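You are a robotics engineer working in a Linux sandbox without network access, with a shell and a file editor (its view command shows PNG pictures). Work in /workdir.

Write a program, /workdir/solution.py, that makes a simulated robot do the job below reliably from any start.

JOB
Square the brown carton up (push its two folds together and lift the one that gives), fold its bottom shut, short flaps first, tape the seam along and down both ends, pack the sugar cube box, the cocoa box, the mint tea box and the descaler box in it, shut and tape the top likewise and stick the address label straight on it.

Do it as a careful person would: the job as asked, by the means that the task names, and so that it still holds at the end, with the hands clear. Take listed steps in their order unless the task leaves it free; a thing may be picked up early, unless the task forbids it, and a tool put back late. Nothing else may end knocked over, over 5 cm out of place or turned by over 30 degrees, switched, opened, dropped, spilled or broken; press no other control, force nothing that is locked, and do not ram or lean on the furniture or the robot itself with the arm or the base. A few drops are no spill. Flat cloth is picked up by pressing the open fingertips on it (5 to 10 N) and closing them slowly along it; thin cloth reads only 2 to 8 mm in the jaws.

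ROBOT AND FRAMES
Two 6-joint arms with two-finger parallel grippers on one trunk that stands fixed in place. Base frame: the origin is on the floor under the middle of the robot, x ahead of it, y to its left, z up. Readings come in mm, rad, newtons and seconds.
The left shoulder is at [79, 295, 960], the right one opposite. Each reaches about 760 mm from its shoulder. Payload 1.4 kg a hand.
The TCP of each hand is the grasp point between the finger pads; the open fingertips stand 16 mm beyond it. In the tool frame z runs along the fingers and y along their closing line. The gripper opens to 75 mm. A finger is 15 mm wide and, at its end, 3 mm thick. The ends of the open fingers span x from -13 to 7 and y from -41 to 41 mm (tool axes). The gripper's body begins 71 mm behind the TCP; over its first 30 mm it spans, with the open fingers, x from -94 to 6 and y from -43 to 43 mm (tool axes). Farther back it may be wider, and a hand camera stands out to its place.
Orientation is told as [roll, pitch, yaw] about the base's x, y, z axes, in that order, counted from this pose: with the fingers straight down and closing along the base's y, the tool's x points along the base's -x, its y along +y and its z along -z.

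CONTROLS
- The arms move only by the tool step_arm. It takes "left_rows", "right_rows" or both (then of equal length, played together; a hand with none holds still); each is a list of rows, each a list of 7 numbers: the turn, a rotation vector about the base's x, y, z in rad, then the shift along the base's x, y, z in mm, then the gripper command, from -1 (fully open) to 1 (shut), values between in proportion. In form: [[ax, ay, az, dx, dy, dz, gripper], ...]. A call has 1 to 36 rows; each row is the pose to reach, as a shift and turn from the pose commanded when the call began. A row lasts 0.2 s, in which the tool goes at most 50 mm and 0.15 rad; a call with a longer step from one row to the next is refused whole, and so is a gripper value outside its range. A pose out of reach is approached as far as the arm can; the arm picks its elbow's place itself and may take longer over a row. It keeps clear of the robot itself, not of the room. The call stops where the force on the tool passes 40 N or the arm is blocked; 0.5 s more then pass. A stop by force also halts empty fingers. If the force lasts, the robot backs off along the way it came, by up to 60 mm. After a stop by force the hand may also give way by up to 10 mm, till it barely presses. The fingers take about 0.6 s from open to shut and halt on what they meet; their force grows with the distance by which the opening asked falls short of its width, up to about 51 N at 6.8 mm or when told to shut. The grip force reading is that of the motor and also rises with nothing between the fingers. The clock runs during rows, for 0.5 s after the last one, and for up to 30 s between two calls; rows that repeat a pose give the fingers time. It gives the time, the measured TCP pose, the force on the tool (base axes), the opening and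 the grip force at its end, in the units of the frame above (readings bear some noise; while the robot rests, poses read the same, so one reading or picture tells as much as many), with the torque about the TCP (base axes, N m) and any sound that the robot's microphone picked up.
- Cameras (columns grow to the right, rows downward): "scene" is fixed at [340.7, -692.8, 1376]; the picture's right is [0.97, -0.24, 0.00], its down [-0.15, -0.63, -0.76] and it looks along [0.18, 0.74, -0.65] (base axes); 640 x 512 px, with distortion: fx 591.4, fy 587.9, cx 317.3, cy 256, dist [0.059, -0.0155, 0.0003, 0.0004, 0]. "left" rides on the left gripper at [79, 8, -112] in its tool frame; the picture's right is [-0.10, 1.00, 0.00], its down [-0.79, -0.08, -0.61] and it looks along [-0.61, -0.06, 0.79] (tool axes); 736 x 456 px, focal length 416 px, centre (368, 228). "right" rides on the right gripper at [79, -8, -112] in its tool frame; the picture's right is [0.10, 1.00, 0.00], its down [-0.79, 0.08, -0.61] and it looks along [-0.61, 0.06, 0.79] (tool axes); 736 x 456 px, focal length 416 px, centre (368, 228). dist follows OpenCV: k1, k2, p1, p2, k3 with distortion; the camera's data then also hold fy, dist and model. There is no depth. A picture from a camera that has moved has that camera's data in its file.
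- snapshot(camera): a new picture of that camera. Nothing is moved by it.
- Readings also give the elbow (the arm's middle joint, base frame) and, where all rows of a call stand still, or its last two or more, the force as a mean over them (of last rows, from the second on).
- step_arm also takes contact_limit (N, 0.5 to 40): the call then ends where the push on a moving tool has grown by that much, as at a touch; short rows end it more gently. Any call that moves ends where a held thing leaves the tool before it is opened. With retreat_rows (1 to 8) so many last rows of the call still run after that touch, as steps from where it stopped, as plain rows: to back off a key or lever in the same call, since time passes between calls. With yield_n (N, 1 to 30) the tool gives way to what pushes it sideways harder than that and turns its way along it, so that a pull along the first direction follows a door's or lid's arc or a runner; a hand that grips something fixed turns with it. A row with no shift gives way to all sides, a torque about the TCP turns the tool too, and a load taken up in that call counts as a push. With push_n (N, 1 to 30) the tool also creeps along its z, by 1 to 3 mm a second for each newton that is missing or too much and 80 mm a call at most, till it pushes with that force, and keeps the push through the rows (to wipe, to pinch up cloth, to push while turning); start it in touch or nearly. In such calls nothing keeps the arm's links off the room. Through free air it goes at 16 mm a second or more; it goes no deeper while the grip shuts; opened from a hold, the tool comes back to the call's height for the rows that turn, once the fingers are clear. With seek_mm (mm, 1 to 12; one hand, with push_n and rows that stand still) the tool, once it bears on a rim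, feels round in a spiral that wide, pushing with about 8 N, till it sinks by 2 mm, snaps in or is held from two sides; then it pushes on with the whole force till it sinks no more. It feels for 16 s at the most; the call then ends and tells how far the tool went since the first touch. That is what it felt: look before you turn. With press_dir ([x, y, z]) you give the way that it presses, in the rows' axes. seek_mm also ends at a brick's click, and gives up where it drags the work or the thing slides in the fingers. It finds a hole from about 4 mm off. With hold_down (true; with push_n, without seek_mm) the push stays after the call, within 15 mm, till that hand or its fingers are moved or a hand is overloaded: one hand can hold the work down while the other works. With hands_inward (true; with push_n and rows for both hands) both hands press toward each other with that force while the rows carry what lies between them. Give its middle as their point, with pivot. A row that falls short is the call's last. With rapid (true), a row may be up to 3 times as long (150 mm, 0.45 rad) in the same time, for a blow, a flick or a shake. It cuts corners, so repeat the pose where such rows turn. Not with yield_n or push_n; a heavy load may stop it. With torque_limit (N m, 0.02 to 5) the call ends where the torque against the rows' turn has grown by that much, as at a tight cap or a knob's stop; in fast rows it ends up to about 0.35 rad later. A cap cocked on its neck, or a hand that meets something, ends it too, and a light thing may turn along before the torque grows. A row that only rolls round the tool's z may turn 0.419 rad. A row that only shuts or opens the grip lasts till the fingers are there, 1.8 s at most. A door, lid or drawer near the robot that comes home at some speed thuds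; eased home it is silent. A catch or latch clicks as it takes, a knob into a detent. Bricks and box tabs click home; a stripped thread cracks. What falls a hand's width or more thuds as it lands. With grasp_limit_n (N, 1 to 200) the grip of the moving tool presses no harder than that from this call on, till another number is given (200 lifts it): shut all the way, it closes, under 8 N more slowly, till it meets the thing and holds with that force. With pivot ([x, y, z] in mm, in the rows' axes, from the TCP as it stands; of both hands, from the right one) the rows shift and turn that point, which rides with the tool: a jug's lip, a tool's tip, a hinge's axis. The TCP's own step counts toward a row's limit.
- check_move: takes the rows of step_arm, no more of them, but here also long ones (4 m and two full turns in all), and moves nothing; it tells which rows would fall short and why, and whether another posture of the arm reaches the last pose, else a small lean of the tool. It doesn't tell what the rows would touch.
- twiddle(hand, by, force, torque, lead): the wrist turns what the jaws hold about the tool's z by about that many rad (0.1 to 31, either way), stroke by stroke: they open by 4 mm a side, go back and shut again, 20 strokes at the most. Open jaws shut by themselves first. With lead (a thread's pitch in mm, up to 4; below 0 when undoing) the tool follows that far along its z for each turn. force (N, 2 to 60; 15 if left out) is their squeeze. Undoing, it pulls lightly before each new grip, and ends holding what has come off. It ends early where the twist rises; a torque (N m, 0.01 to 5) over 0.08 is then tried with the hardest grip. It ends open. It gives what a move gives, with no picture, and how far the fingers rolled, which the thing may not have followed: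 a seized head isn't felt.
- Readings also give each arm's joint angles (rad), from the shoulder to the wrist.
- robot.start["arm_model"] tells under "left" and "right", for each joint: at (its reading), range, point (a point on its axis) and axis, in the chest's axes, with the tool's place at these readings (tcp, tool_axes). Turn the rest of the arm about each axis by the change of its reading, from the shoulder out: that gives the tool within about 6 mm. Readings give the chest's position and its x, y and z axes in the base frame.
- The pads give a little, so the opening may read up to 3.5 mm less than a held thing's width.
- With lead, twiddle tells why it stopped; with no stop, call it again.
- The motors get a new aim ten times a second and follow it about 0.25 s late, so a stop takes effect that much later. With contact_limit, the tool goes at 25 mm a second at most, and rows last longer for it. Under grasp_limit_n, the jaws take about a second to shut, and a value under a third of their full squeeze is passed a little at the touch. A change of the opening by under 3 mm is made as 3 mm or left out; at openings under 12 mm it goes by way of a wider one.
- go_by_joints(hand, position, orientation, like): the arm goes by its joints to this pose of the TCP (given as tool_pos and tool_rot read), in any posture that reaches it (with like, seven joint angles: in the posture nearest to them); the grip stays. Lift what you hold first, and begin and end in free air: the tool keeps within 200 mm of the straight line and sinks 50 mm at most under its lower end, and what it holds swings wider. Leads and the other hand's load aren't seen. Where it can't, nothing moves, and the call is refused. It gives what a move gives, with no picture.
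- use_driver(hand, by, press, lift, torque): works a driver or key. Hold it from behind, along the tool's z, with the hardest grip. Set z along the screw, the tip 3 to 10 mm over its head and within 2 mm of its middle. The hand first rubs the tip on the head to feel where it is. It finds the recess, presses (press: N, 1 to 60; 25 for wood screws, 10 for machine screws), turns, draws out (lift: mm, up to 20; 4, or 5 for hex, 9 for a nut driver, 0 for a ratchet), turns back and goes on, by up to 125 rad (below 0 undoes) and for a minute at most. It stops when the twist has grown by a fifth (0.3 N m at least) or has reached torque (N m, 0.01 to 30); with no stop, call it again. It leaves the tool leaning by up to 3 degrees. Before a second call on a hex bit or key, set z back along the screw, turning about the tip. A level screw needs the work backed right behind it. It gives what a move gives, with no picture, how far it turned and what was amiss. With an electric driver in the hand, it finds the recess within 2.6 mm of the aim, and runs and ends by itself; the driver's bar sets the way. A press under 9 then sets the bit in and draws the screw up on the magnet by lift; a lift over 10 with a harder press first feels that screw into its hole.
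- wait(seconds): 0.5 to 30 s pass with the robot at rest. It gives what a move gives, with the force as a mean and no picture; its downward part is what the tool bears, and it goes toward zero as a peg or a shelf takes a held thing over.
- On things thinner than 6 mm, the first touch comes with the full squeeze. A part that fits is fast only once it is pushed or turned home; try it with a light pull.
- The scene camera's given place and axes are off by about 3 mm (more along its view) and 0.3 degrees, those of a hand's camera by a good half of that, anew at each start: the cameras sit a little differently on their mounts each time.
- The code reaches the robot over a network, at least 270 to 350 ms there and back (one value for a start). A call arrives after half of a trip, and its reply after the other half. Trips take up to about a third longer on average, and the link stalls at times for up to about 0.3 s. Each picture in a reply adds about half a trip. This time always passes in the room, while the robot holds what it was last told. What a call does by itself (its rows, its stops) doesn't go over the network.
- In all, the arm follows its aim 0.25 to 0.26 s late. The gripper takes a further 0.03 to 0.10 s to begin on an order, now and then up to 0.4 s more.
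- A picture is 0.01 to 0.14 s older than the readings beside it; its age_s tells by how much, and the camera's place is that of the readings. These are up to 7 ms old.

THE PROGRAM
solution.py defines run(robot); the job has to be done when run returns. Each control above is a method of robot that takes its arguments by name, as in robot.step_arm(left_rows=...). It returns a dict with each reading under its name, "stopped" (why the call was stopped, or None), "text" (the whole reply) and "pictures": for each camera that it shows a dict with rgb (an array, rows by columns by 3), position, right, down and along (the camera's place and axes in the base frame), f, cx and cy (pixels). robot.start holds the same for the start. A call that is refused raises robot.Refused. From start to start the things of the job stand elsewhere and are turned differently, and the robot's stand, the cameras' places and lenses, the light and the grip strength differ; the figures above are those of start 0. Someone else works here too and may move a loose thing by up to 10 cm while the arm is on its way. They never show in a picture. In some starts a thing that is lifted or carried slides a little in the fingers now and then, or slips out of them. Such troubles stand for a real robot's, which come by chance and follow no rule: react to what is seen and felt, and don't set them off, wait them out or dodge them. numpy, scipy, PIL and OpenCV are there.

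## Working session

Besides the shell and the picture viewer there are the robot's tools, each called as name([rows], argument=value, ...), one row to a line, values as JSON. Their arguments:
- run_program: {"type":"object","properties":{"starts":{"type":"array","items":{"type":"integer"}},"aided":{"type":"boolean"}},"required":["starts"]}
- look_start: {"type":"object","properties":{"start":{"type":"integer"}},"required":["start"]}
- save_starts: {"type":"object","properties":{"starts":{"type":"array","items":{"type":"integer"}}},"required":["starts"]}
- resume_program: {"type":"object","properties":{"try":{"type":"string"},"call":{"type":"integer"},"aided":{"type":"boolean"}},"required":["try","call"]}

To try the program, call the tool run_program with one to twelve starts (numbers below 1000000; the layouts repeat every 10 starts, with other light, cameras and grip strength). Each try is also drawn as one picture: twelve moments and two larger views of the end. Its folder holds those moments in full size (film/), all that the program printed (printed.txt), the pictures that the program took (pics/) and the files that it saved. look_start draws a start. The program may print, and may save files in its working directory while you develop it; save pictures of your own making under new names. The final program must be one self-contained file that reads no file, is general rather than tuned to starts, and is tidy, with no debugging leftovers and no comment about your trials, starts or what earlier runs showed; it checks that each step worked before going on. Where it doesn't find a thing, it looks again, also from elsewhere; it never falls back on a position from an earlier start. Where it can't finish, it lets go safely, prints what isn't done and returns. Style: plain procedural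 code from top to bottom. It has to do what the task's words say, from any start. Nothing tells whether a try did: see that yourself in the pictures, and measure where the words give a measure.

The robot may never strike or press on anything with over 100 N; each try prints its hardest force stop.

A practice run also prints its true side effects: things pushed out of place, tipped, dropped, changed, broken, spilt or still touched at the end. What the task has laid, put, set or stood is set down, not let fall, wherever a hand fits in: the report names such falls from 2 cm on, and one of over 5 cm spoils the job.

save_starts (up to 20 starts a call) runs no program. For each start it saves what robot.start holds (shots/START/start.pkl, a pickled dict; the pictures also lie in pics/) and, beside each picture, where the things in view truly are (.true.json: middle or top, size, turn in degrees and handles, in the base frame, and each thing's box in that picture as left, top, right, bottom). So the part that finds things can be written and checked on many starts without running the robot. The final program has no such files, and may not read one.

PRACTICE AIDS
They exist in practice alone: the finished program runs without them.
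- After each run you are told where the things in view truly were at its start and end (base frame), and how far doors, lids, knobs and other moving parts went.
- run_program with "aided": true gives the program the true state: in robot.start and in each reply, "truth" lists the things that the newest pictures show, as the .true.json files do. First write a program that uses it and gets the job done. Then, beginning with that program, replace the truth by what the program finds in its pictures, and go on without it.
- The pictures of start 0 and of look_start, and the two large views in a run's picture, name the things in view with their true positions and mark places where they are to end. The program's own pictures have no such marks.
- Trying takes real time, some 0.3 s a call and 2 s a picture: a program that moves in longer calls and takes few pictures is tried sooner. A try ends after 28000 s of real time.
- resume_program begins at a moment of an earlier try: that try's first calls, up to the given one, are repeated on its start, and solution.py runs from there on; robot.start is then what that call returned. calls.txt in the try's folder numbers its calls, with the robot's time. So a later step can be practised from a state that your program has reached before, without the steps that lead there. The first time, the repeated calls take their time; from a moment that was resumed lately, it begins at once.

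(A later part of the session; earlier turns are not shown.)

```bash
cd /workdir && cat sight.py | head -c 29000
```

```text
#### The things
CARD=3.2
# The angle of a flap that is held down level.
SHUT=PI/2
BOXES={'sugar cube box':('blue',(88,52,36)),'cocoa box':('red',(90,50,40)),'mint tea box':('green',(75,54,40)),'descaler box':('yellow',(80,46,30))}
# The gun's frame has its origin in the roller, x from the handle to the roller and z along the roller.
HUB=np.array([-105.5,59,0])
GUN_BALLS=np.array([(0,0,0,30),(-50,15,0,38),(-105,59,0,62),(-180,32,0,22),(-230,32,0,22),(-280,32,0,22)],float)
GUN_SOLIDS=[block((-295,20,-15),(-160,45,15)),block((-60,-14,-29),(14,45,29)),*[ap(pose(HUB,Rz(a)),block((-51,-21,-29),(51,21,29))) for a in np.arange(4)*PI/4]]
GUN_RED=[block((-295,22,-13),(-165,43,13)),HUB+[(36*np.cos(a),36*np.sin(a),26) for a in np.arange(20)*PI/10]]
# The leaflet's frame lies in the middle of its front edge, the label's in its middle.
LEAFLET=slab(np.array([0,-210,0]),(134,0,265),(0,420,0),(2,0,-1))
LABEL=block((-57,-38,-0.2),(57,38,0.2))
FEEDER=block((-35,-61,-75),(86,61,0))
def appearance(name):
    """A thing's colour, the parts that show it, and the height of its frame."""
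    if name in BOXES:
        size=G.sizes[name]; return BOXES[name][0],[block(-size/2,size/2)],TABLE+size[2]/2
    return {'tape gun':('red',GUN_RED,779),'label':('white',[LABEL],825),'leaflet':('white',[LEAFLET],TABLE)}[name]
def solids(name):
    """Slabs that hold a thing, where it stands."""
    if name=='tape gun': parts=GUN_SOLIDS
    elif name=='beyond the boxes': parts=[block((250,0,0),(700,60,95))]
    elif name=='label': parts=[FEEDER,LABEL]
    elif name=='feeder': parts=[FEEDER]
    else: parts=appearance(name)[1]
    return ap(G.things[name],parts)
def carton(frame,skew,flaps):
    """A state of the carton.

    The frame lies in the middle of the front wall's outside, with x along that wall, y from bottom to top and z inward.
    The skew is the angle between front and side wall. The flaps are front, right, back and left, first at the bottom.
    """
    return SimpleNamespace(frame=frame,skew=skew,flaps=np.array(flaps,float))
def centre(c): return np.array([75*np.cos(c.skew),0,CARD+75*np.sin(c.skew)])
def panels(c):
    """The four walls and eight flaps as slabs."""
    side=np.array([np.cos(c.skew),0,np.sin(c.skew)])*150; folds=np.array([[-105,0,CARD],[105,0,CARD]]); folds=np.r_[folds,folds[::-1]+side]
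    slabs=np.zeros((12,8,3))
    for i,(a,b) in enumerate(zip(folds,np.roll(folds,-1,0))):
        along=unit(b-a); out=np.array([along[2],0,-along[0]]); half=47. if i%2 else 50.5
        slabs[i]=slab(a-EY*half,b-a,EY*2*half,out*CARD)
        for k,end in((i,-EY),(i+4,EY)):
            cos,sin=np.cos(c.flaps[k]),np.sin(c.flaps[k]); face=out*cos+end*sin
            slabs[4+k]=slab(a+along*3+end*half+(out-face)*CARD/2,b-a-6*along,(end*cos-out*sin)*76.3,face*CARD)
    return ap(c.frame,slabs)
def middle(c=None):
    """Upright frame in the carton's middle, with y along its long walls toward the robot's left."""
    c=c or G.carton; y=unit(c.frame[:3,0]*[1,1,0]); y*=np.sign(y[1])
    return pose(ap(c.frame,centre(c)),np.c_[np.cross(y,EZ),y,EZ])
def placed(M,c=None):
    """The carton as it would be with its middle at M."""
    c=c or G.carton; return carton(M@inv(middle(c))@c.frame,c.skew,c.flaps)
def lying(c): return abs(c.frame[2,1])<0.5
def upper_flaps(c):
    """Numbers of the flaps at the upper end of the standing carton: the near and far long one, the left and right short one."""
    first=0 if c.frame[2,1]<0 else 4; at=ap(inv(middle(c)),panels(carton(c.frame,c.skew,np.zeros(8))).mean(1))[4+first:8+first]
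    return first+np.array([at[:,0].argmin(),at[:,0].argmax(),at[:,1].argmax(),at[:,1].argmin()])
def folded(flaps,angle,c=None):
    """The carton as it would be with these flaps at this angle."""
    c=carton(**vars(c or G.carton)); c.flaps[flaps]=angle; return c
def flat(frame): return carton(frame,rad(2.2),np.zeros(8))

#### Pictures
# Shares of red, green and blue once a camera is balanced so that the card reads CARD_COLOUR.
CARD_COLOUR=np.array([1.25,1.03,0.77])
HUES={'white':(.325,.333,.342),'card':(.41,.338,.252),'tape':(.5,.335,.165),'red':(.55,.23,.22),'yellow':(.46,.39,.15),'green':(.23,.46,.31),'blue':(.17,.29,.54),'teal':(.15,.41,.44)}
# For each colour, the mix of the channels in which its edges stand out.
CONTRAST={'white':(0,0,.4),'card':(1,0,-1),'red':(1,-1,0),'yellow':(.5,.5,-1),'green':(-.5,1,-.5),'blue':(-.5,-.5,1)}
def mount(h):
    """Nominal pose of a hand's camera in its tool frame."""
    along=unit([-0.61,-0.06*SIDE[h],0.79]); down=unit(np.cross(along,[-0.1*SIDE[h],1,0]))
    return pose([79,8*SIDE[h],-112],np.c_[np.cross(down,along),down,along])
def camera_pose(p,errors=None):
    e=G.errors[p['name']] if errors is None else errors
    return p['given']@nudge(e) if p['name']=='scene' else posed(p['name'],p['joints'],e)@p['given']@nudge(e[12:])
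def project(p,points):
    Q=ap(inv(p['pose']),points); z=np.maximum(Q[...,2],5); x=Q[...,0]/z; y=Q[...,1]/z
    k1,k2,p1,p2,k3=p.get('dist',np.zeros(5)); r=np.minimum(x*x+y*y,1.5); g=1+r*(k1+r*(k2+r*k3))
    x,y=x*g+2*p1*x*y+p2*(r+2*x*x),y*g+p1*(r+2*y*y)+2*p2*x*y
    return np.stack([x*p['f']+p['cx'],y*p.get('fy',p['f'])+p['cy']],-1)-0.5
def depth(p,points): return ap(inv(p['pose']),points)[...,2]
def lookup(image,pixels):
    """The image's values at these pixels; zero beyond its border."""
    u=np.rint(pixels).astype(int); size=np.array(image.shape[1::-1]); v=np.clip(u,0,size-1)
    return image[v[...,1],v[...,0]]*(u==v).all(-1)
def paint(p,parts,balls=()):
    """Where convex parts and balls show in a picture."""
    mask=np.zeros(p['rgb'].shape[:2],'u1')
    for part in parts:
        if depth(p,part).min()>15: cv2.fillConvexPoly(mask,cv2.convexHull(np.clip(project(p,part),-5e3,5e3).astype('i4')),1)
    for ball in balls:
        z=depth(p,ball[:3])
        if z>ball[3]: cv2.circle(mask,project(p,ball[:3]).astype(int).tolist(),int(1.15*ball[3]*p['f']/z),1,-1)
    return mask
def arm_shadow(p,h,q):
    """What an arm and its load hide in a picture."""
    M=posed(h,q); parts=hand_parts(width(h)); balls=carried(h,M)
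    if p['name']==h: parts=parts[:7]
    else: balls=np.r_[balls,links(h,q),[np.r_[shoulder(h),55]]]
    return paint(p,[ap(M,part) for part in parts],balls)
def snap(name):
    """A new picture, with its camera's true pose and the pixels that the arms leave open."""
    p=G.robot.snapshot(camera=name)['pictures'][name]; p['name']=name; p['given']=pose(p['position'],np.c_[p['right'],p['down'],p['along']])
    if name in SIDE: p['given']=inv(reading(name))@p['given']; p['joints']=joints(name)
    p['pose']=camera_pose(p); grow=9 if name=='scene' else 21
    p['open']=cv2.dilate(sum(arm_shadow(p,h,joints(h)) for h in SIDE),np.ones((grow,grow),'u1'))==0
    keep_picture(p)
    return p
def balanced(p,blur): return cv2.GaussianBlur(p['rgb'].astype('f4'),(0,0),blur)*G.gains[p['name']].astype('f4')
def coloured(p,colour):
    """Where a picture has this colour."""
    image=balanced(p,1.)+0.03; shares=image/image.sum(2,keepdims=True)
    nearest=cdist(shares.reshape(-1,3),list(HUES.values())).argmin(1).reshape(shares.shape[:2]); names=list(HUES)
    if colour=='white': return (nearest==0)&(image.min(2)>1.25)
    return np.isin(nearest,[names.index(n) for n in(('card','tape') if colour=='card' else(colour,))])
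def share(p,colour,parts):
    """How much of what a picture shows of these parts has this colour."""
    inside=(paint(p,parts)>0)&p['open']; return coloured(p,colour)[inside].sum()/(inside.sum()+1)
def outline(p,parts,step):
    """Points along the outline of convex parts: the corners that each lies between, how far along, and its outward normal."""
    corners=np.concatenate(parts); pixels=project(p,corners); first=np.cumsum([0]+[len(part) for part in parts])
    hulls=[a+cv2.convexHull(pixels[a:b].astype('f4'),returnPoints=False)[:,0] for a,b in zip(first,first[1:])]
    i=np.concatenate(hulls); j=np.concatenate([np.roll(hull,-1) for hull in hulls]); run=pixels[j]-pixels[i]
    normals=np.c_[run[:,1],-run[:,0]]/np.maximum(norm(run,axis=1,keepdims=True),1e-9)
    counts=np.rint(norm(corners[j]-corners[i],axis=1)/step).astype(int); edge=np.repeat(np.arange(len(i)),counts)
    t=np.concatenate([(np.arange(n)+0.5)/max(n,1) for n in counts])[:,None]; points=corners[i[edge]]*(1-t)+corners[j[edge]]*t
    keep=depth(p,points)>40; starts=np.cumsum([0]+[len(hull) for hull in hulls[:-1]])
    for out in(1.5,3,6):
        beyond=(project(p,points)+normals[edge]*out)@normals.T-(normals*pixels[i]).sum(1)
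        keep&=np.maximum.reduceat(beyond,starts,axis=1).min(1)>0
    return i[edge][keep],j[edge][keep],t[keep],normals[edge][keep]
def between(parts,i,j,t):
    corners=np.concatenate(parts); return corners[i]*(1-t)+corners[j]*t
def search(pictures,colour,shape,span,step,turns):
    """The slide (dx, dy, turn) at which shape(dx, dy, turn) best frames the colour."""
    maps=[(p,coloured(p,colour)*p['open'],p['open']) for p in pictures]; best=np.zeros(3)
    for span,step,turns in((span,step,turns),(step*1.5,step/2,np.linspace(-1,1,5)*np.ptp(turns)/len(turns))):
        grid=np.array([(x,y,0) for x,y in product(np.arange(-span,span+1,step),repeat=2)]); found=[]
        for turn in best[2]+turns:
            parts=shape(best[0],best[1],turn); score=np.zeros(len(grid))
            for p,mask,seen in maps:
                i,j,t,normals=outline(p,parts,8); some=slice(None,None,1+len(i)//70); points=between(parts,i,j,t)[some]
                if not len(points): continue
                out=normals[some]@p['pose'][:3,:2].T*step*0.8
                inner,outer=(project(p,grid[:,None]+points+side*out) for side in(-1,1))
                both=lookup(seen,inner)&lookup(seen,outer)
                score+=(both*(lookup(mask,inner)*1.2-0.2-lookup(mask,outer))).mean(1)
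            found.append((score.max(),*(best[:2]+grid[score.argmax(),:2]),turn))
        best=np.array(max(found)[1:])
    return best
def edges(contrast,pixels,normals,radius):
    """Along each normal, the place where the contrast falls most steeply, and whether it is an edge."""
    offsets=np.arange(-radius-1,radius+1.1,0.5); at=(pixels[:,None]+normals[:,None]*offsets[:,None]).astype('f4')
    profile=cv2.remap(contrast,at[...,0],at[...,1],cv2.INTER_LINEAR,borderMode=cv2.BORDER_REPLICATE)
    fall=profile[:,:-4]-profile[:,4:]; offsets=offsets[2:-2]
    k=np.clip((fall*(1-0.3*abs(offsets)/radius)).argmax(1),1,len(offsets)-2); a,b,c=(fall[np.arange(len(k)),k+d] for d in(-1,0,1))
    offset=offsets[k]+0.25*np.clip((a-c)/np.minimum(a-2*b+c,-1e-6),-2,2)
    return pixels+normals*offset[:,None],b>0.07
def refine(pictures,colour,shape,start,spread,radii):
    """Fit shape(*x) to the edges in the pictures, x being within about spread of start; the radii of the search are in mm.

    Returns x, the share of the outline that is in view, the share of that which meets an edge, and how well x is known.
    """
    contrasts=[balanced(p,0.7)@np.float32(CONTRAST[colour]) for p in pictures]; x=np.array(start,float)
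    def misfit(x,matches):
        parts=shape(*x); off=np.concatenate([((project(p,between(parts,*where))-edge)*normals).sum(1)/slack for p,where,edge,normals,slack in matches])
        return np.r_[np.sign(off)*np.sqrt(np.log1p(off**2)),(x-start)/spread]
    for radius in radii:
        parts=shape(*x); matches=[]; whole=seen=0; step=np.clip(np.ptp(np.concatenate(parts),axis=0).max()/30,3,7)
        for p,contrast in zip(pictures,contrasts):
            i,j,t,normals=outline(p,parts,step); points=between(parts,i,j,t); pixels=project(p,points); whole+=len(i)
            shown=lookup(p['open'],pixels+normals*3)&lookup(p['open'],pixels-normals*3); seen+=shown.sum()
            if not shown.any(): continue
            reach=max(2.5,radius*p['f']/np.median(depth(p,points)))
            edge,real=edges(contrast,pixels,normals,reach); ok=shown&real&lookup(p['open'],edge)
            matches.append((p,(i[ok],j[ok],t[ok]),edge[ok],normals[ok],reach/4))
        if sum(len(m[2]) for m in matches)<12: return SimpleNamespace(x=x,seen=seen/max(whole,1),agree=0.,known=np.diag(1/np.square(spread)))
        fit=least_squares(misfit,x,x_scale=spread,max_nfev=12,args=(matches,)); x=fit.x
    return SimpleNamespace(x=x,seen=seen/whole,agree=(abs(fit.fun[:-len(x)])<1.33).sum()/seen,known=fit.jac.T@fit.jac)
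def doubt(fit):
    """Standard error of a fitted slide, in mm on a lever of 100 mm."""
    return norm(np.sqrt(np.diag(np.linalg.inv(fit.known))[:3])*[1,1,100])
def without(p,parts): return dict(p,open=p['open']&(cv2.dilate(paint(p,parts),np.ones((5,5),'u1'))==0))
def behind_things(p,place,spared='carton'):
    """The picture with those pixels shut that things nearer than a place may hide."""
    parts=[part for name in G.things if name!=spared for part in solids(name)]+list(panels(G.carton) if spared!='carton' else [])
    return without(p,[part for part in parts if norm(part.mean(0)-p['pose'][:3,3])<norm(place-p['pose'][:3,3])])
def locate(name,pictures,guess,span,turn):
    """A thing's pose within span and turn of a guess, or None."""
    colour,parts,height=appearance(name); guess=shift(guess,EZ*(height-guess[2,3])); pivot=np.concatenate(parts).mean(0)
    def shape(*x): return [ap(slid(guess,*x,pivot),part) for part in parts]
    size=np.ptp(np.concatenate(parts),axis=0).max(); step=20 if name=='leaflet' else 9
    if name=='label': pictures=[without(p,solids('leaflet')) for p in pictures]
    start=search(pictures,colour,shape,span,step,np.linspace(-turn,turn,3+int(turn*size/step/1.5)))
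    pictures=[behind_things(p,ap(slid(guess,*start,pivot),pivot),name) for p in pictures]
    fit=refine(pictures,colour,shape,start,[30,30,0.4],(step*1.2,step/2,3,2))
    fill=max(share(p,colour,shape(*fit.x)) for p in pictures)
    log('  locate',name,[p['name'] for p in pictures],fit.x,'seen %.2f agree %.2f fill %.2f doubt %.1f'%(fit.seen,fit.agree,fill,doubt(fit)))
    if fit.agree>(0.6 if name in BOXES else 0.45) and fill>0.45 and fit.seen>0.3 and doubt(fit)<4: return slid(guess,*fit.x,pivot)
    return None
def hidden(p,points,slabs):
    """Which points lie behind one of the slabs in a picture."""
    behind=np.zeros(points.shape[:-1],bool)
    for s in slabs:
        axes=np.linalg.inv(s[[4,2,1]]-s[0]); eye=(p['pose'][:3,3]-s[0])@axes; ray=(points-s[0])@axes-eye+1e-9; a,b=-eye/ray,(1-eye)/ray
        behind|=np.minimum(a,b).max(-1)<np.minimum(np.maximum(a,b).min(-1),0.997)
    return behind
def rims(slabs):
    """Points along the three free edges of each of these flaps."""
    corners=(slabs[:,[0,2,6,4]]+slabs[:,[1,3,7,5]])/2; t=np.linspace(0.1,0.9,16)[:,None]
    return corners[:,:3,None]*(1-t)+corners[:,1:,None]*t
def flap_support(p,c,flap,turns):
    """For each of these angles of a flap, the length of its rim that a picture bears out less the length that it belies."""
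    points=rims(np.array([panels(folded(flap,turn,c))[4+flap] for turn in turns])); pixels=project(p,points); others=np.delete(panels(c),4+flap,0)
    run=pixels[:,:,-1:]-pixels[:,:,:1]; length=norm(run,axis=3); normals=run[...,::-1]*[1,-1]/length[...,None]
    at=pixels[...,None,:]+normals[...,None,:]*np.array([-2,0,2.])[:,None]; card=lookup(coloured(p,'card'),at).any(-1); at=at.reshape(-1,3,2).astype('f4')
    profile=cv2.remap(np.log(balanced(p,0.8).sum(2)+0.6),at[...,0],at[...,1],cv2.INTER_LINEAR); a,b,d=profile.T.reshape(3,*card.shape)
    edge=np.minimum(np.maximum(abs(a-d),1.5*(np.minimum(a,d)-b))/0.2,1)*card
    near=cv2.polylines(np.zeros(p['open'].shape,'u1'),project(p,rims(others[4:])[:,:,[0,-1]]).reshape(-1,2,2).clip(-5e3,5e3).astype('i4'),False,1,7)
    shown=lookup(p['open']&(near==0),pixels)&~hidden(p,points,others)
    return (shown*(edge-0.3)*length).mean(2).sum(1)*depth(p,c.frame[:3,3])/p['f']
def fit_carton(pictures,c,span,rigid=False):
    """Fit a state of the carton to the pictures: its place, its skew unless that is known and, where it stands, its upper flaps."""
    loose=[] if lying(c) else [flap for flap in upper_flaps(c) if c.flaps[flap]!=SHUT]; place=ap(c.frame,centre(c))
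    def state(dx,dy,turn,skew=0.,*bends):
        new=carton(slid(c.frame,dx,dy,turn,centre(c)),max(c.skew+skew,0.03),c.flaps); new.flaps[loose[:len(bends)]]+=bends
        return new
    def shape(*x): return panels(state(*x))
    def cover(x):
        """Card within the outline less all else within it, in square mm."""
        parts=shape(*x); return sum((paint(p,parts)*weight).sum() for p,weight in zip(pictures,weights))/len(pictures)
    pictures=[behind_things(p,place) for p in pictures]
    for p in pictures:
        if p['name']=='scene': p['open']&=~G.drawings
    weights=[(coloured(p,'card')*2.-1)*p['open']*(depth(p,middle()[:3,3])/p['f'])**2 for p in pictures]
    x=max(np.zeros(4),np.r_[search(pictures,'card',shape,span,14,np.linspace(-0.7,0.7,15)),0],key=cover); spread=[30,30,0.3,0.002 if rigid else 0.1]
    if lying(c) and not rigid: x[3]=max(np.arange(-0.4,0.41,0.1),key=lambda skew: cover([*x[:3],skew])-700*abs(skew))
    x=np.r_[refine(pictures,'card',shape,x,spread,(14,7)).x,np.zeros(len(loose))]
    for k,flap in enumerate(loose):
        bends=np.arange(-0.12,0.13,0.03) if c.flaps[flap]==G.carton.flaps[flap] else np.arange(-1.6,2.3,0.03)-c.flaps[flap]
        support=sum(flap_support(p,state(*x),flap,c.flaps[flap]+bends) for p in pictures)
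        x[4+k]=bends[np.argmax(support-np.minimum(100*abs(bends),20+20*abs(bends)))]
        DEV.sup[k]=support
    fit=refine(pictures,'card',shape,x,spread+[0.03]*len(loose),(7,4,2.5))
    fit.carton=state(*fit.x); fit.cover=cover(fit.x); fit.good=fit.agree>0.6 and fit.seen>0.35 and doubt(fit)<3
    log('  carton',[p['name'] for p in pictures],fit.x[:2],np.degrees(fit.x[2:]),'seen %.2f agree %.2f doubt %.1f cover %.0f'%(fit.seen,fit.agree,doubt(fit),fit.cover))
    return fit

#### Looking
# Where things are first looked for, how far round that, and by how much they may be turned.
USUAL={'leaflet':((710,-80),160,0.45),'tape gun':((630,-440),170,0.6),'label':((630,220),170,0.7),**{name:((440,240),240,PI/2) for name in sorted(BOXES,reverse=True)}}
def looking(h,target,heading,elevation,distance,row=110,roll=0.):
    """Tool pose whose camera has the target in this row, above the fingers."""
    along=Rz(heading)@Ry(elevation)@EX; right=Rz(heading)@EY
    R=np.c_[right,np.cross(along,right),along]@Rz(roll)@Rx(np.arctan2(row-228,416))
    return pose(target-along*distance,R)@inv(mount(h))
def overlook(h,target,distance,aside=0.,elevation=1.15):
    """A picture of the target from a free pose of a hand, or None where there is none."""
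    things=obstacles(); heading=azimuth(target-shoulder(h))+aside
    ways=product(np.arange(-1.2,1.21,0.3),np.arange(-0.45,0.31,0.15),(1,1.2,0.85,1.45))
    for turn,rise,scale in sorted(ways,key=lambda way: abs(way[0])*0.4+abs(way[1])+abs(way[2]-1)):
        M=looking(h,target,heading+turn,elevation+rise,distance*scale)
        if room(h,M)>0.1 and M[0,3]>180 and M[2,3]>TABLE+120 and clearances(h,angles(h,M),75,things).min()>25:
            travel(**{h:M},openings={h:75}); return snap(h)
    return None
def glances(h,target,distance):
    """Pictures of the surroundings of a place, each from elsewhere."""
    for offset,aside,scale in(((0,0),0,1),((0,0),0.7,1.3),((80,0),-0.7,1.3),((-80,80),0,1.3),((-80,-80),0,1.3),((80,80),0,1.3)):
        p=overlook(h,target+np.r_[offset,0],distance*scale,aside)
        if p is not None: yield p
def find(name,scene=None):
    """Find a thing in a picture of the scene, or else with a hand's camera."""
    place,span,turn=USUAL[name]; guess=G.things.get(name,pose([*place,TABLE])); h='right' if name in('tape gun','leaflet') else 'left'
    target=ap(guess,np.concatenate(appearance(name)[1]).mean(0)); M=locate(name,[scene or snap('scene')],guess,span,turn)
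    if M is None:
        for p in glances(h,target,350):
            M=locate(name,[p],guess,span,turn)
            if M is not None: break
    require(M is not None,f'the {name} is not to be seen'); G.things[name]=M; compare(name)
def spot(name,h):
    """Take a thing's place anew from a hand close over it. It must still be about where it was."""
    M=locate(name,[snap(h)],G.things[name],20,0.2); G.sought=name
    require(M is not None and alike(M,G.things[name],25,0.25),f'the {name} is not where it was'); G.things[name]=M; compare(name)
def inspect(name,h,point,distance):
    """Take a thing's place anew from a hand's camera that looks at a point of it."""
    for _ in range(3):
        before=G.things[name]; p=overlook(h,ap(before,point),distance); require(p is not None,f'the {name} is out of reach')
        M=locate(name,[p],before,60,0.45)
        if M is None: park(h); find(name); continue
        G.things[name]=M; compare(name)
        if norm(ap(M,point)-ap(before,point))<40: return
    raise Trouble(f'the {name} is not to be seen from near')
def see_carton(*states,span=130,retreat=True):
    """Find the carton, which is in one of these states. Where it is hidden and the arms may retreat, look again and from elsewhere."""
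    def judge(pictures):
        fit=max((fit_carton(pictures,c,span,not retreat) for c in states),key=lambda fit: fit.cover+2e4*fit.agree)
        if fit.good: G.carton=fit.carton; compare('carton')
        return fit.good
    if judge([snap('scene')]) or not retreat: return
    park(); scene=snap('scene')
    if judge([scene]): return
    for h in SIDE:
        for p in glances(h,ap(states[0].frame,centre(states[0])),450):
            if judge([scene,p]): return
        park(h)
    raise Trouble('the carton is not to be seen')
def confirm_carton():
    """With the hands about to touch it, check that the carton has not been moved meanwhile."""
    fit=fit_carton([snap('scene')],G.carton,130,True); same=alike(middle(fit.carton),middle(),8+3*G.tries,0.07+0.02*G.tries); compare('carton',fit.carton)
    require(same or not fit.good and fit.seen<0.5,'the carton is not where it was')
def choose_parking(p):
    """For each arm, the posture out of the way that hides least of the table from the scene camera."""
    table=paint(p,[block((280,-430,TABLE),(660,330,TABLE+150))])
    postures=[np.r_[swing,bends,PI/2,0] for swing in(-0.9,-1.4,-0.4) for bends in((0,1.7,1.2),(-0.5,2.1,1.2))]
    for h in SIDE: G.park[h]=min(postures,key=lambda q: (arm_shadow(p,h,q)&table).sum()+400*abs(q[0]+0.9))
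def survey():
    """Find the flat carton and all the other things."""
    park(); p=snap('scene'); G.drawings=np.zeros_like(p['open']); G.things.clear()
    see_carton(G.carton or flat(pose([470,-30,TABLE],Rz(-PI/2))),span=200); G.carton=flat(G.carton.frame); balance(p,G.carton)
    for name in USUAL: find(name,p)
    G.homes=dict(G.things); G.table_front=np.concatenate([panels(G.carton),*map(solids,BOXES)])[...,0].min()
    G.things['beyond the boxes']=pose([0,max(G.things[name][1,3] for name in BOXES)+120,TABLE])
    drawn=coloured(p,'card')&(paint(p,solids('leaflet'))>0)
    G.drawings=cv2.dilate(drawn.astype('u1'),np.ones((5,5),'u1'))>0
def balance(p,c):
    """Set a camera's colours by the card."""
    G.gains[p['name']]=CARD_COLOUR/np.median(p['rgb'][(paint(p,panels(c))>0)&p['open']],0)

#### Calibration
# Expected size of an arm's errors: six joint offsets, then shift and turn of its base and of its camera.
ARM_SPREAD=np.array([2.5,6,6,8,6,8,10,5,4,1.5,3,1.5,2,2,3,0.8,0.8,0.8])
SCENE_SPREAD=np.array([3,3,6,1,1,1])
def aloft(h,q):
    """Whether a hand is well above all that stands on the table, and over the middle of it."""
    points=ap(forward(h,q),np.concatenate(hand_parts(75)))
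    return points[:,2].min()>TABLE+100 and 170<points[:,0].min() and points[:,0].max()<630 and (points[:,1]*SIDE[h]).min()>-280
def calibration_views(h,p,count):
    """Postures from which a hand's camera sees the flat carton, chosen to tell most about the arm's errors."""
    random=np.random.default_rng(1); parts=panels(G.carton); options=[]
    for _ in range(4000):
        target=ap(G.carton.frame,[*random.uniform([0,-70],[150,70]),0])
        turn,*way=random.uniform([-1.7,0.7,230,70,-0.9],[1.7,1.7,430,150,0.9])
        M=looking(h,target,azimuth(target-shoulder(h))+turn,*way)
        if room(h,M)<0.12 or not aloft(h,angles(h,M)): continue
        q=angles(h,M); view=dict(p,pose=M@mount(h)); i,j,t,normals=outline(view,parts,20); points=between(parts,i,j,t); pixels=project(view,points)
        shown=lookup(p['open'],pixels)
        def moved(camera): return ((project(dict(p,pose=camera),points)-pixels)*normals).sum(1)[shown]
        own=np.array([moved(view['pose']@nudge(d)) for d in np.eye(6)])
        if shown.mean()<0.4 or np.linalg.eigvalsh(own@own.T)[0]<0.04: continue
        effect=np.array([moved(posed(h,q,G.errors[h]+d)@mount(h)@nudge(d[12:])) for d in np.diag(ARM_SPREAD)/10])
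        options.append((q,effect@effect.T*3))
        if len(options)==80: break
    known=np.eye(18); chosen=[]
    for _ in range(min(count,len(options))):
        q,gain=options.pop(np.argmax([np.linalg.slogdet(known+gain)[1] for _,gain in options])); known=known+gain; chosen.append(q)
    return chosen
def resect(p,radii):
    """A camera's pose in the flat carton's frame from one picture, with the weights that it deserves; or None."""
    given=inv(G.carton.frame)@p['pose']; parts=panels(flat(np.eye(4)))
    fit=refine([p],'card',lambda *x: ap(p['pose']@inv(given@nudge(x)),parts),np.zeros(6),[40]*6,radii)
    if fit.agree<0.7: return None
    noise=np.linalg.inv(fit.known)*(2.5/4)**-2+np.diag([.5,.5,.5,1,1,1])*(0.02 if p['name']=='scene' else 0.3)
    return p,given@nudge(fit.x),np.linalg.cholesky(np.linalg.inv(noise)).T*0.6
def adjust(sightings):
    """Fit the errors of both arms and of the scene camera, and the carton's place, to all the sightings."""
    def misfit(x):
        errors=dict(zip(('left','right','scene'),np.split(x[:42],[18,36]))); back=inv(slid(G.carton.frame,*x[42:44],x[44]/200)); terms=[]
        for p,seen,weights in sightings:
            E=inv(seen)@back@camera_pose(p,errors[p['name']]); terms.append(weights@np.r_[E[:3,3],rotvec(E[:3,:3])*200])
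        return np.concatenate(terms+[x/np.r_[ARM_SPREAD,ARM_SPREAD,SCENE_SPREAD,30,30,30]])
    fit=least_squares(misfit,np.r_[G.errors['left'],G.errors['right'],G.errors['scene'],0,0,0],loss='cauchy' if len(sightings)>6 else 'soft_l1',f_scale=2.5,max_nfev=15); x=fit.x
    G.errors=dict(zip(('left','right','scene'),np.split(x[:42],[18,36]))); G.carton=flat(slid(G.carton.frame,*x[42:44],x[44]/200))
    for h in SIDE: G.aim[h]=posed(h,G.q[h])
    log('  adjust',len(sightings),'rms %.2f'%np.sqrt(np.mean(fit.fun**2)))
def calibrate():
    """Learn where the arms and cameras truly are by looking at the flat carton from many postures."""
    G.errors={'left':np.zeros(18),'right':np.zeros(18),'scene':np.zeros(6)}; park(); first=snap('scene')
    darkest=first['rgb'].min(2); G.gains['scene']=2.25/np.median(first['rgb'][darkest>np.percentile(darkest,93)],0)
    G.carton=G.carton or flat(pose([470,-30,TABLE],Rz(-PI/2))); see_carton(G.carton,span=200); G.carton=flat(G.carton.frame); balance(first,G.carton)
    sightings=[s for s in[resect(behind_things(first,G.carton.frame[:3,3]),(6,4,2.5))] if s]
    for h in('right','left'):
        views=calibration_views(h,snap(h),12); before=len(sightings); log('  views',len(views))
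        while views:
            q=views.pop(np.argmin([abs(q-G.q[h]).max() for q in views]))
            if not all(aloft(h,between) for between in np.linspace(G.q[h],q,10)): travel(**{h:posed(h,np.array([0.3,0.2,1.5,1.2,PI/2,0]))})
            travel(**{h:posed(h,q)}); p=snap(h)
            if len(sightings)==before: balance(p,G.carton)
            sighting=resect(p,(40,24,12,6,3,2))
            if sighting:
                sightings.append(sighting); balance(p,G.carton)
                if len(sightings)-before<4: adjust(sightings)
        park(h); require(len(sightings)-before>=6,f'the {h} camera did not find the carton often enough'); adjust(sightings)
    fit=fit_carton([snap('scene')],G.carton,130); log('  errors',G.errors)
    require(not fit.good or alike(fit.carton.frame,G.carton.frame,8,0.04),'the carton has been moved')
```

```bash
cd /workdir && cat sight.py | tail -c +29001; cat tc.py; cat brief.sh
```

```text
import sys,re,glob
for d in sorted(x for a in sys.argv[1:] for x in glob.glob(a)):
    on=0
    for l in open(d+'/dbg.txt'):
        l=' '.join(l.split())
        st=locals().get('st','')
        if l.startswith('=='): st=l.split()[1]
        if l.startswith('straddle'): on=1; out=[d[-11:].replace('_start','/'),st]; far=0
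        if not on: continue
        num=lambda s: '/'.join(str(round(float(v))) for v in re.findall(r'-?\d+\.?\d*',s)[:2])
        if l.startswith('touch'): out.append('T'+num(l))
        if l.startswith('corner'):
            if not far and float(l.split('[')[1].split()[0])>50: far=1; out.append('||')
            out.append(num(l))
        if l.startswith('down'): out.append('D'+num(l))
        if l[0]=='#' and 'heard' in l: out.append(''.join(w[0] for w in re.findall('rip|snap|thud',l.split('heard')[1])).replace('s','S'))
        if l.startswith(('seam','TROUBLE')): print(*out,'' if l.count('1.')==13 else l[:40]); on=0
# the log without calls and plain ratings
D=${2:-$(ls -dt runs/*/ | head -1)}; echo $D
grep -v -e '^#.*; $' -e 'best of rated 1.00' -e '^SAVED' -e '^  locate' -e '^  adjust' -e 'lack 0$' -e '^  errors' $D/dbg.txt | tr -s ' ' | cut -c1-${1:-200}
```

```bash
cd /workdir && python3 tc.py 'runs/110*'; awk '/^== 21/,/^== 22/' runs/110_start46/dbg.txt | tr -s ' ' | cut -c1-190 | sed -n '8,75p'
```

```text
110/40 9 r T-113/4 rr -113/34 -113/40 -114/44 -114/47 -110/55 r -102/61 -92/62 rr rrr rrr || 87/60 93/60 98/60 102/60 108/60 122/48 118/42 r 117/39 rr D111/9 S 
110/40 21 r T-114/7 rr -114/40 -115/48 -106/60 -87/62 rrr rrr rrr || 88/61 94/62 100/62 104/62 110/60 122/45 118/39 D115/11 S seam [1. 1. 1. 1. 1. 1. 1. 1. 1. 1. 1. 1
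110/40 21 r T-114/6 rr -114/38 -115/45 -116/52 -106/65 -84/66 rrr rrr rrr || 89/63 94/63 99/63 104/63 116/58 r 114/57 114/58 116/57 113/58 114/57 115/57 116/57 116/56 122/41 rrr D113/9 S 
110/41 9 r T-116/4 rr -114/34 -116/39 -116/43 -115/45 -111/56 -89/60 rrr rrr rrr || 89/60 95/60 100/60 106/60 117/52 118/42 r 115/38 r D111/8 r S t TROUBLE the carton is not to be seen [('
110/42 9 r T-114/4 r -115/36 r -116/41 -115/45 -116/48 -116/52 -108/61 r -98/66 -90/66 rr rrr rrr || 91/61 96/60 r 103/60 108/61 124/46 120/37 rrr D115/5 S 
110/42 21 r T-116/6 rr -115/37 -117/41 -117/46 -117/50 -108/60 r -82/62 rr rrr rrr || 92/60 99/60 112/54 116/36 rrr D115/5 S 
110/43 9 r T-115/5 rr -114/36 -116/43 -116/47 -110/56 r -86/61 rrr rrr rr || 87/60 90/60 95/60 r 100/60 106/60 122/44 117/35 rrr D110/4 S 
110/43 21 r T-115/5 r -114/38 -114/47 -104/58 r -81/59 rr rrr rr r || 89/59 97/60 113/52 115/38 rr D113/2 S 
110/46 9 r T-116/8 rr -116/36 -116/44 -116/50 r -87/61 rrr rrr rrr || 86/59 92/60 r 97/60 102/60 112/54 110/54 109/54 110/54 111/54 116/48 r 115/49 115/47 116/40 114/38 r D109/7 r S 
110/46 21 r T-117/7 rr -116/39 -118/45 -116/52 -86/63 rrr rrr rrr || 88/61 94/62 100/61 112/56 116/46 r 116/39 rr D116/7 S 
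110/47 9 r T-111/4 rr -112/34 -112/40 -112/43 -112/46 -107/56 r -81/59 rrr rr rrr || 89/58 96/58 r 104/57 120/46 117/36 r D112/4 S 
110/47 21 T-112/5 -111/38 -112/47 -100/61 -80/60 || 81/58 89/60 96/60 104/59 119/42 116/34 rr D113/2 S seam [0. 0. 0. 0. 0. 0. 0. 0. 0. 0. 0. 0
110/47 21 r T-112/2 rr -111/34 -113/40 -113/44 -113/47 -106/55 r -103/56 -104/57 -102/59 -102/59 -81/59 rrr rrr rr || 89/58 96/59 103/59 r 118/35 rrSr D114/-3 S 
110/47 21 r T-112/5 rr -112/37 -113/48 -84/60 rrr r || 90/58 97/58 S 111/52 114/46 113/44 113/37 rr D112/1 S 
110/47 21 r T-112/4 r -112/38 -114/43 -113/48 -104/59 r -84/60 rrr rr rrr || 88/59 91/60 96/60 101/59 112/53 109/54 110/53 110/53 111/54 117/47 r 108/55 110/54 111/53 110/53 111/53 117/45 114/44 114/40 r TROUBLE the roller does not go round an 
110/48 9 r T-115/4 rr -114/32 -116/36 -116/40 -116/43 -116/44 -115/50 -85/61 rrr rrrr rr || 90/59 97/59 r 102/60 114/53 117/37 rr D109/4 r S 
110/49 9 r T-116/5 r -115/31 -117/36 r -116/37 -116/42 -116/42 -116/46 -116/46 -116/49 -116/50 -108/62 r -88/64 rrr rrr rrr || 91/59 96/60 r 103/59 110/60 126/42 121/36 rr D115/6 S seam [0.7 1. 1. 1. 1. 1. 1. 1. 1. 1. 1. 
#508 t=1392 R [ 470.7 -490.5 782.4] e=[-0.9 0.6 -1.6] F=[-4.1 1.6 1.4] w=49.7; 
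#509 t=1394 R [ 470.5 -490. 782.4] e=[-1.1 1.1 -1.6] F=[-3.2 1.4 0.5] w=49.7; 
#510 t=1395 R [ 474.9 -491.9 785.9] e=[ 3.4 -0.8 1.9] F=[-4.5 2.3 -0.1] w=49.7; 
#511 t=1397 R [ 475.8 -491.9 775.4] e=[ 4.3 -0.8 3.4] F=[ 0.1 -0.2 1.6] w=49.7; 
#512 t=1398 R [ 471.4 -489.5 770. ] e=[-0.3 1.6 -2. ] F=[-1.9 1.5 0.5] w=49.7; 
#513 t=1399 R [ 471.4 -490.9 771.1] e=[-0.2 0.2 -0.9] F=[-4.1 2.3 1. ] w=49.7; 
#514 t=1401 R [ 472.5 -490.1 771.6] e=[ 0.9 1.1 -0.4] F=[-2.6 1.5 0.5] w=21.9; 
#515 t=1403 R [ 472.1 -490.2 807.4] e=[ 0.4 1. -4.6] F=[-0.3 0.3 -6.9] w=21.9; 
 route right 1 11 lack 0 
#516 t=1412 R [ 668.1 -227.6 1011.4] e=[-0.6 0.8 1.8] F=[ 0.2 -0.6 -2.2] w=21.9; 
#517 t=1413 R [ 667.8 -227.6 1010.7] e=[-0.9 0.8 1. ] F=[-0.5 -0.5 -2. ] w=21.9; 
#518 t=1419 L [480.5 -90.3 942.4] e=[-4.3 -0.1 3.4] F=[0. 0.4 0.5] w=67.6; 
 carton ['scene'] [-0.4 0.4] [ 0. -0.1 1.3 0. 1.6 -1.4] seen 0.24 agree 0.95 doubt 0.5 cover 20193
 SEE carton [ 522. -119. 804.] 141 sk 89 [90 90 90 90 42 76 42 81] err [ 0.3 -2.4 1.5] 0.2 true sk 89 [90 90 90 90 42 87 43 87] tilt 0
#520 t=1422 L [480.7 -90.9 919. ] e=[-4.2 -0.6 -2.1] F=[ 0.5 -0.1 0.4] w=67.6; 
#521 t=1423 L [484.7 -90. 921. ] e=[-0.1 0.2 -0. ] F=[-3.1 2.7 -0.8] w=67.6; 
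#522 t=1425 L [486.1 -90.4 912.5] e=[ 4.1 -3. 10.1] F=[ 9.5 -8.1 5.4] w=66.7; 
#523 t=1426 L [484. -92.1 898. ] e=[ 11. -13.3 24.5] F=[-4.8 3.8 2.5] w=59.1; 
#524 t=1428 L [483.9 -91.8 888.9] e=[ 21.2 -22.5 43.5] F=[ 5.4 -5.6 10.3] w=51.8; 
#525 t=1430 L [483.2 -91.8 878. ] e=[ 27.9 -29.5 52. ] F=[ 4. -4.5 9.7] w=43.5; 
#526 t=1431 L [482.3 -90.6 868. ] e=[ 34.7 -35.4 58.7] F=[-4. 4.4 9.7] w=38.0; 
#527 t=1432 L [482.2 -89.4 867.5] e=[ 42.3 -41.3 70.7] F=[ 2. -2.9 13.8] w=34.5; 
 straddle [-1.2 47.8 46.5]
 carton ['scene'] [-0.2 0.4] [-0. -0.] seen 0.24 agree 0.97 doubt 0.5 cover 16217
#529 t=1435 R [ 655.2 -217.2 992.6] e=[ 3.8 -2.6 -7.2] F=[ 6.7 -0.9 -4.4] w=21.9; 
#530 t=1436 R [ 651.2 -215.2 1001.4] e=[-0.3 -0.5 1.8] F=[ 9.2 0.1 -6.6] w=21.9; 
#531 t=1437 R [ 651.1 -213.9 1001.1] e=[-0.4 0.8 1.5] F=[ 1.5 -1.1 -4.5] w=21.9; 
#532 t=1438 R [ 650.6 -213.8 999.1] e=[-0.9 0.9 -0.6] F=[ 1.3 0.1 -3.9] w=21.9; 
#533 t=1443 R [ 642.7 -210.6 1000.7] e=[ 24.9 -28.9 27.5] F=[ 4.9 -3.9 -3.9] w=21.9; ['heard: rip']
 touch [-117.1 7.3]
#534 t=1446 R [ 643.8 -210.7 1031.6] e=[ 25.1 -28.9 21. ] F=[ 4.5 -4. -6.6] w=21.9; ['heard: rip, rip']
 corner [-116. 38.6] 6
#535 t=1448 R [ 642.1 -210.7 1038.6] e=[ 17.2 -22.9 14.7] F=[ 5.5 -1.5 -5.4] w=21.9; 
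 corner [-117.7 45. ] 6
#536 t=1449 R [ 642.1 -210.5 1045. ] e=[ 15.8 -21.7 14.6] F=[ 3. -1.2 -6. ] w=21.9; 
 corner [-116.2 51.7] 6
#537 t=1450 R [ 630.4 -195.3 1053.4] e=[ 4.8 -7. 15.9] F=[-0.7 -0.7 -4.5] w=21.9; 
 corner [-85.5 62.8] 6
#538 t=1456 R [ 561.2 -146.1 1053.6] e=[10.4 -2.8 57.9] F=[ 3.3 -0.8 2.7] w=21.9; ['heard: rip, rip, rip']
#539 t=1460 L [471.4 -79.2 896.2] e=[ -2. 1.7 -10. ] F=[ 2.9 -1.3 -1.3] w=34.0; 
 route left 1 6 lack 0 
#540 t=1464 L [590.7 26. 912.8] e=[4.9 2.1 4.7] F=[-7.9 1.7 -0.6] w=0.0; 
#541 t=1472 R [ 442.2 -51.8 1042.9] e=[106.9 -77.4 96.1] F=[ 2.1 -0.5 3.5] w=21.9; ['heard: rip, rip, rip']
#542 t=1480 R [345.7 25.9 995.7] e=[ 9.7 1. 47.9] F=[-0.2 -0.5 -3.4] w=21.9; ['heard: rip, rip, rip']
#543 t=1483 L [572.5 -82.2 873.2] e=[2.6 2. 3.9] F=[ 1.7 -1.1 2.3] w=0.0; 
#544 t=1484 L [570.7 -83.4 869.2] e=[ 0.7 0.7 -0.2] F=[-0.2 0.3 1.2] w=0.0; 
#545 t=1488 L [569.5 -83.6 861.8] e=[ 17.6 -17.1 66.5] F=[ 1.8 -0.6 10.6] w=0.0; 
 corner [88. 61.2] 6
#546 t=1489 R [341.4 29.9 997.2] e=[ 6. -0.9 36.1] F=[-1.3 -2.3 -0.6] w=21.9; 
 corner [93.8 61.9] 6
#547 t=1490 R [336.9 33.4 996.8] e=[ 5.9 -1. 34.5] F=[ 0.1 -1.5 -1.1] w=21.9; 
 corner [99.5 61.3] 6
#548 t=1492 R [329.9 40.3 994.9] e=[ 3. 2.3 32.7] F=[-2. -2.6 -0.8] w=21.9; 
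 corner [112.1 56.4] 6
#549 t=1493 R [325. 44.4 981.7] e=[-6.8 10.3 16. ] F=[-1.5 0.5 -1.6] w=21.9; 
 corner [116.3 45.9] 6
#550 t=1495 R [324.9 44.1 974.4] e=[-11.9 11.6 5.9] F=[-3.3 2.2 -0.6] w=21.9; ['heard: rip']
 corner [115.9 38.7] 6
#551 t=1498 R [322.4 46.9 938.8] e=[-17.6 18.8 6. ] F=[-1. 2.3 -1.5] w=21.9; ['heard: rip, rip']
 down 115.71303426274824 7.331568445445114 [' rip rip, rip', ' rip, rip, rip rip, rip, rip rip, rip, rip', ' rip rip, rip']
#552 t=1501 R [338.3 34.1 960.7] e=[-12.3 11.1 2.7] F=[-3.3 2.4 -7.4] w=21.9; 
#553 t=1503 R [353. 23.2 975.3] e=[-12.7 12. 1.5] F=[ -1.4 2.4 -10.9] w=21.9; 
#554 t=1506 R [366.1 12.6 987.9] e=[-14. 12.4 0.4] F=[-3.1 2.6 -4.6] w=21.9; ['heard: snap']
#555 t=1508 R [355.1 21.7 989.3] e=[ 0. -1. 5.6] F=[ 1.7 1.1 -3.2] w=21.9; 
#556 t=1511 L [565.4 -83.8 880.9] e=[-4.8 0.3 -9.5] F=[ 3.7 -1.6 -2.7] w=0.0; 
#557 t=1517 L [ 240. 524.2 1007.9] e=[ 2. 3.6 -0.9] F=[3.2 4.7 2.6] w=0.0; 
#558 t=1519 R [ 364.9 12. 1086.4] e=[ 0.7 -3.5 4.8] F=[-1. 1. -8.] w=21.9; 
 route right 2 37 lack 2 
```

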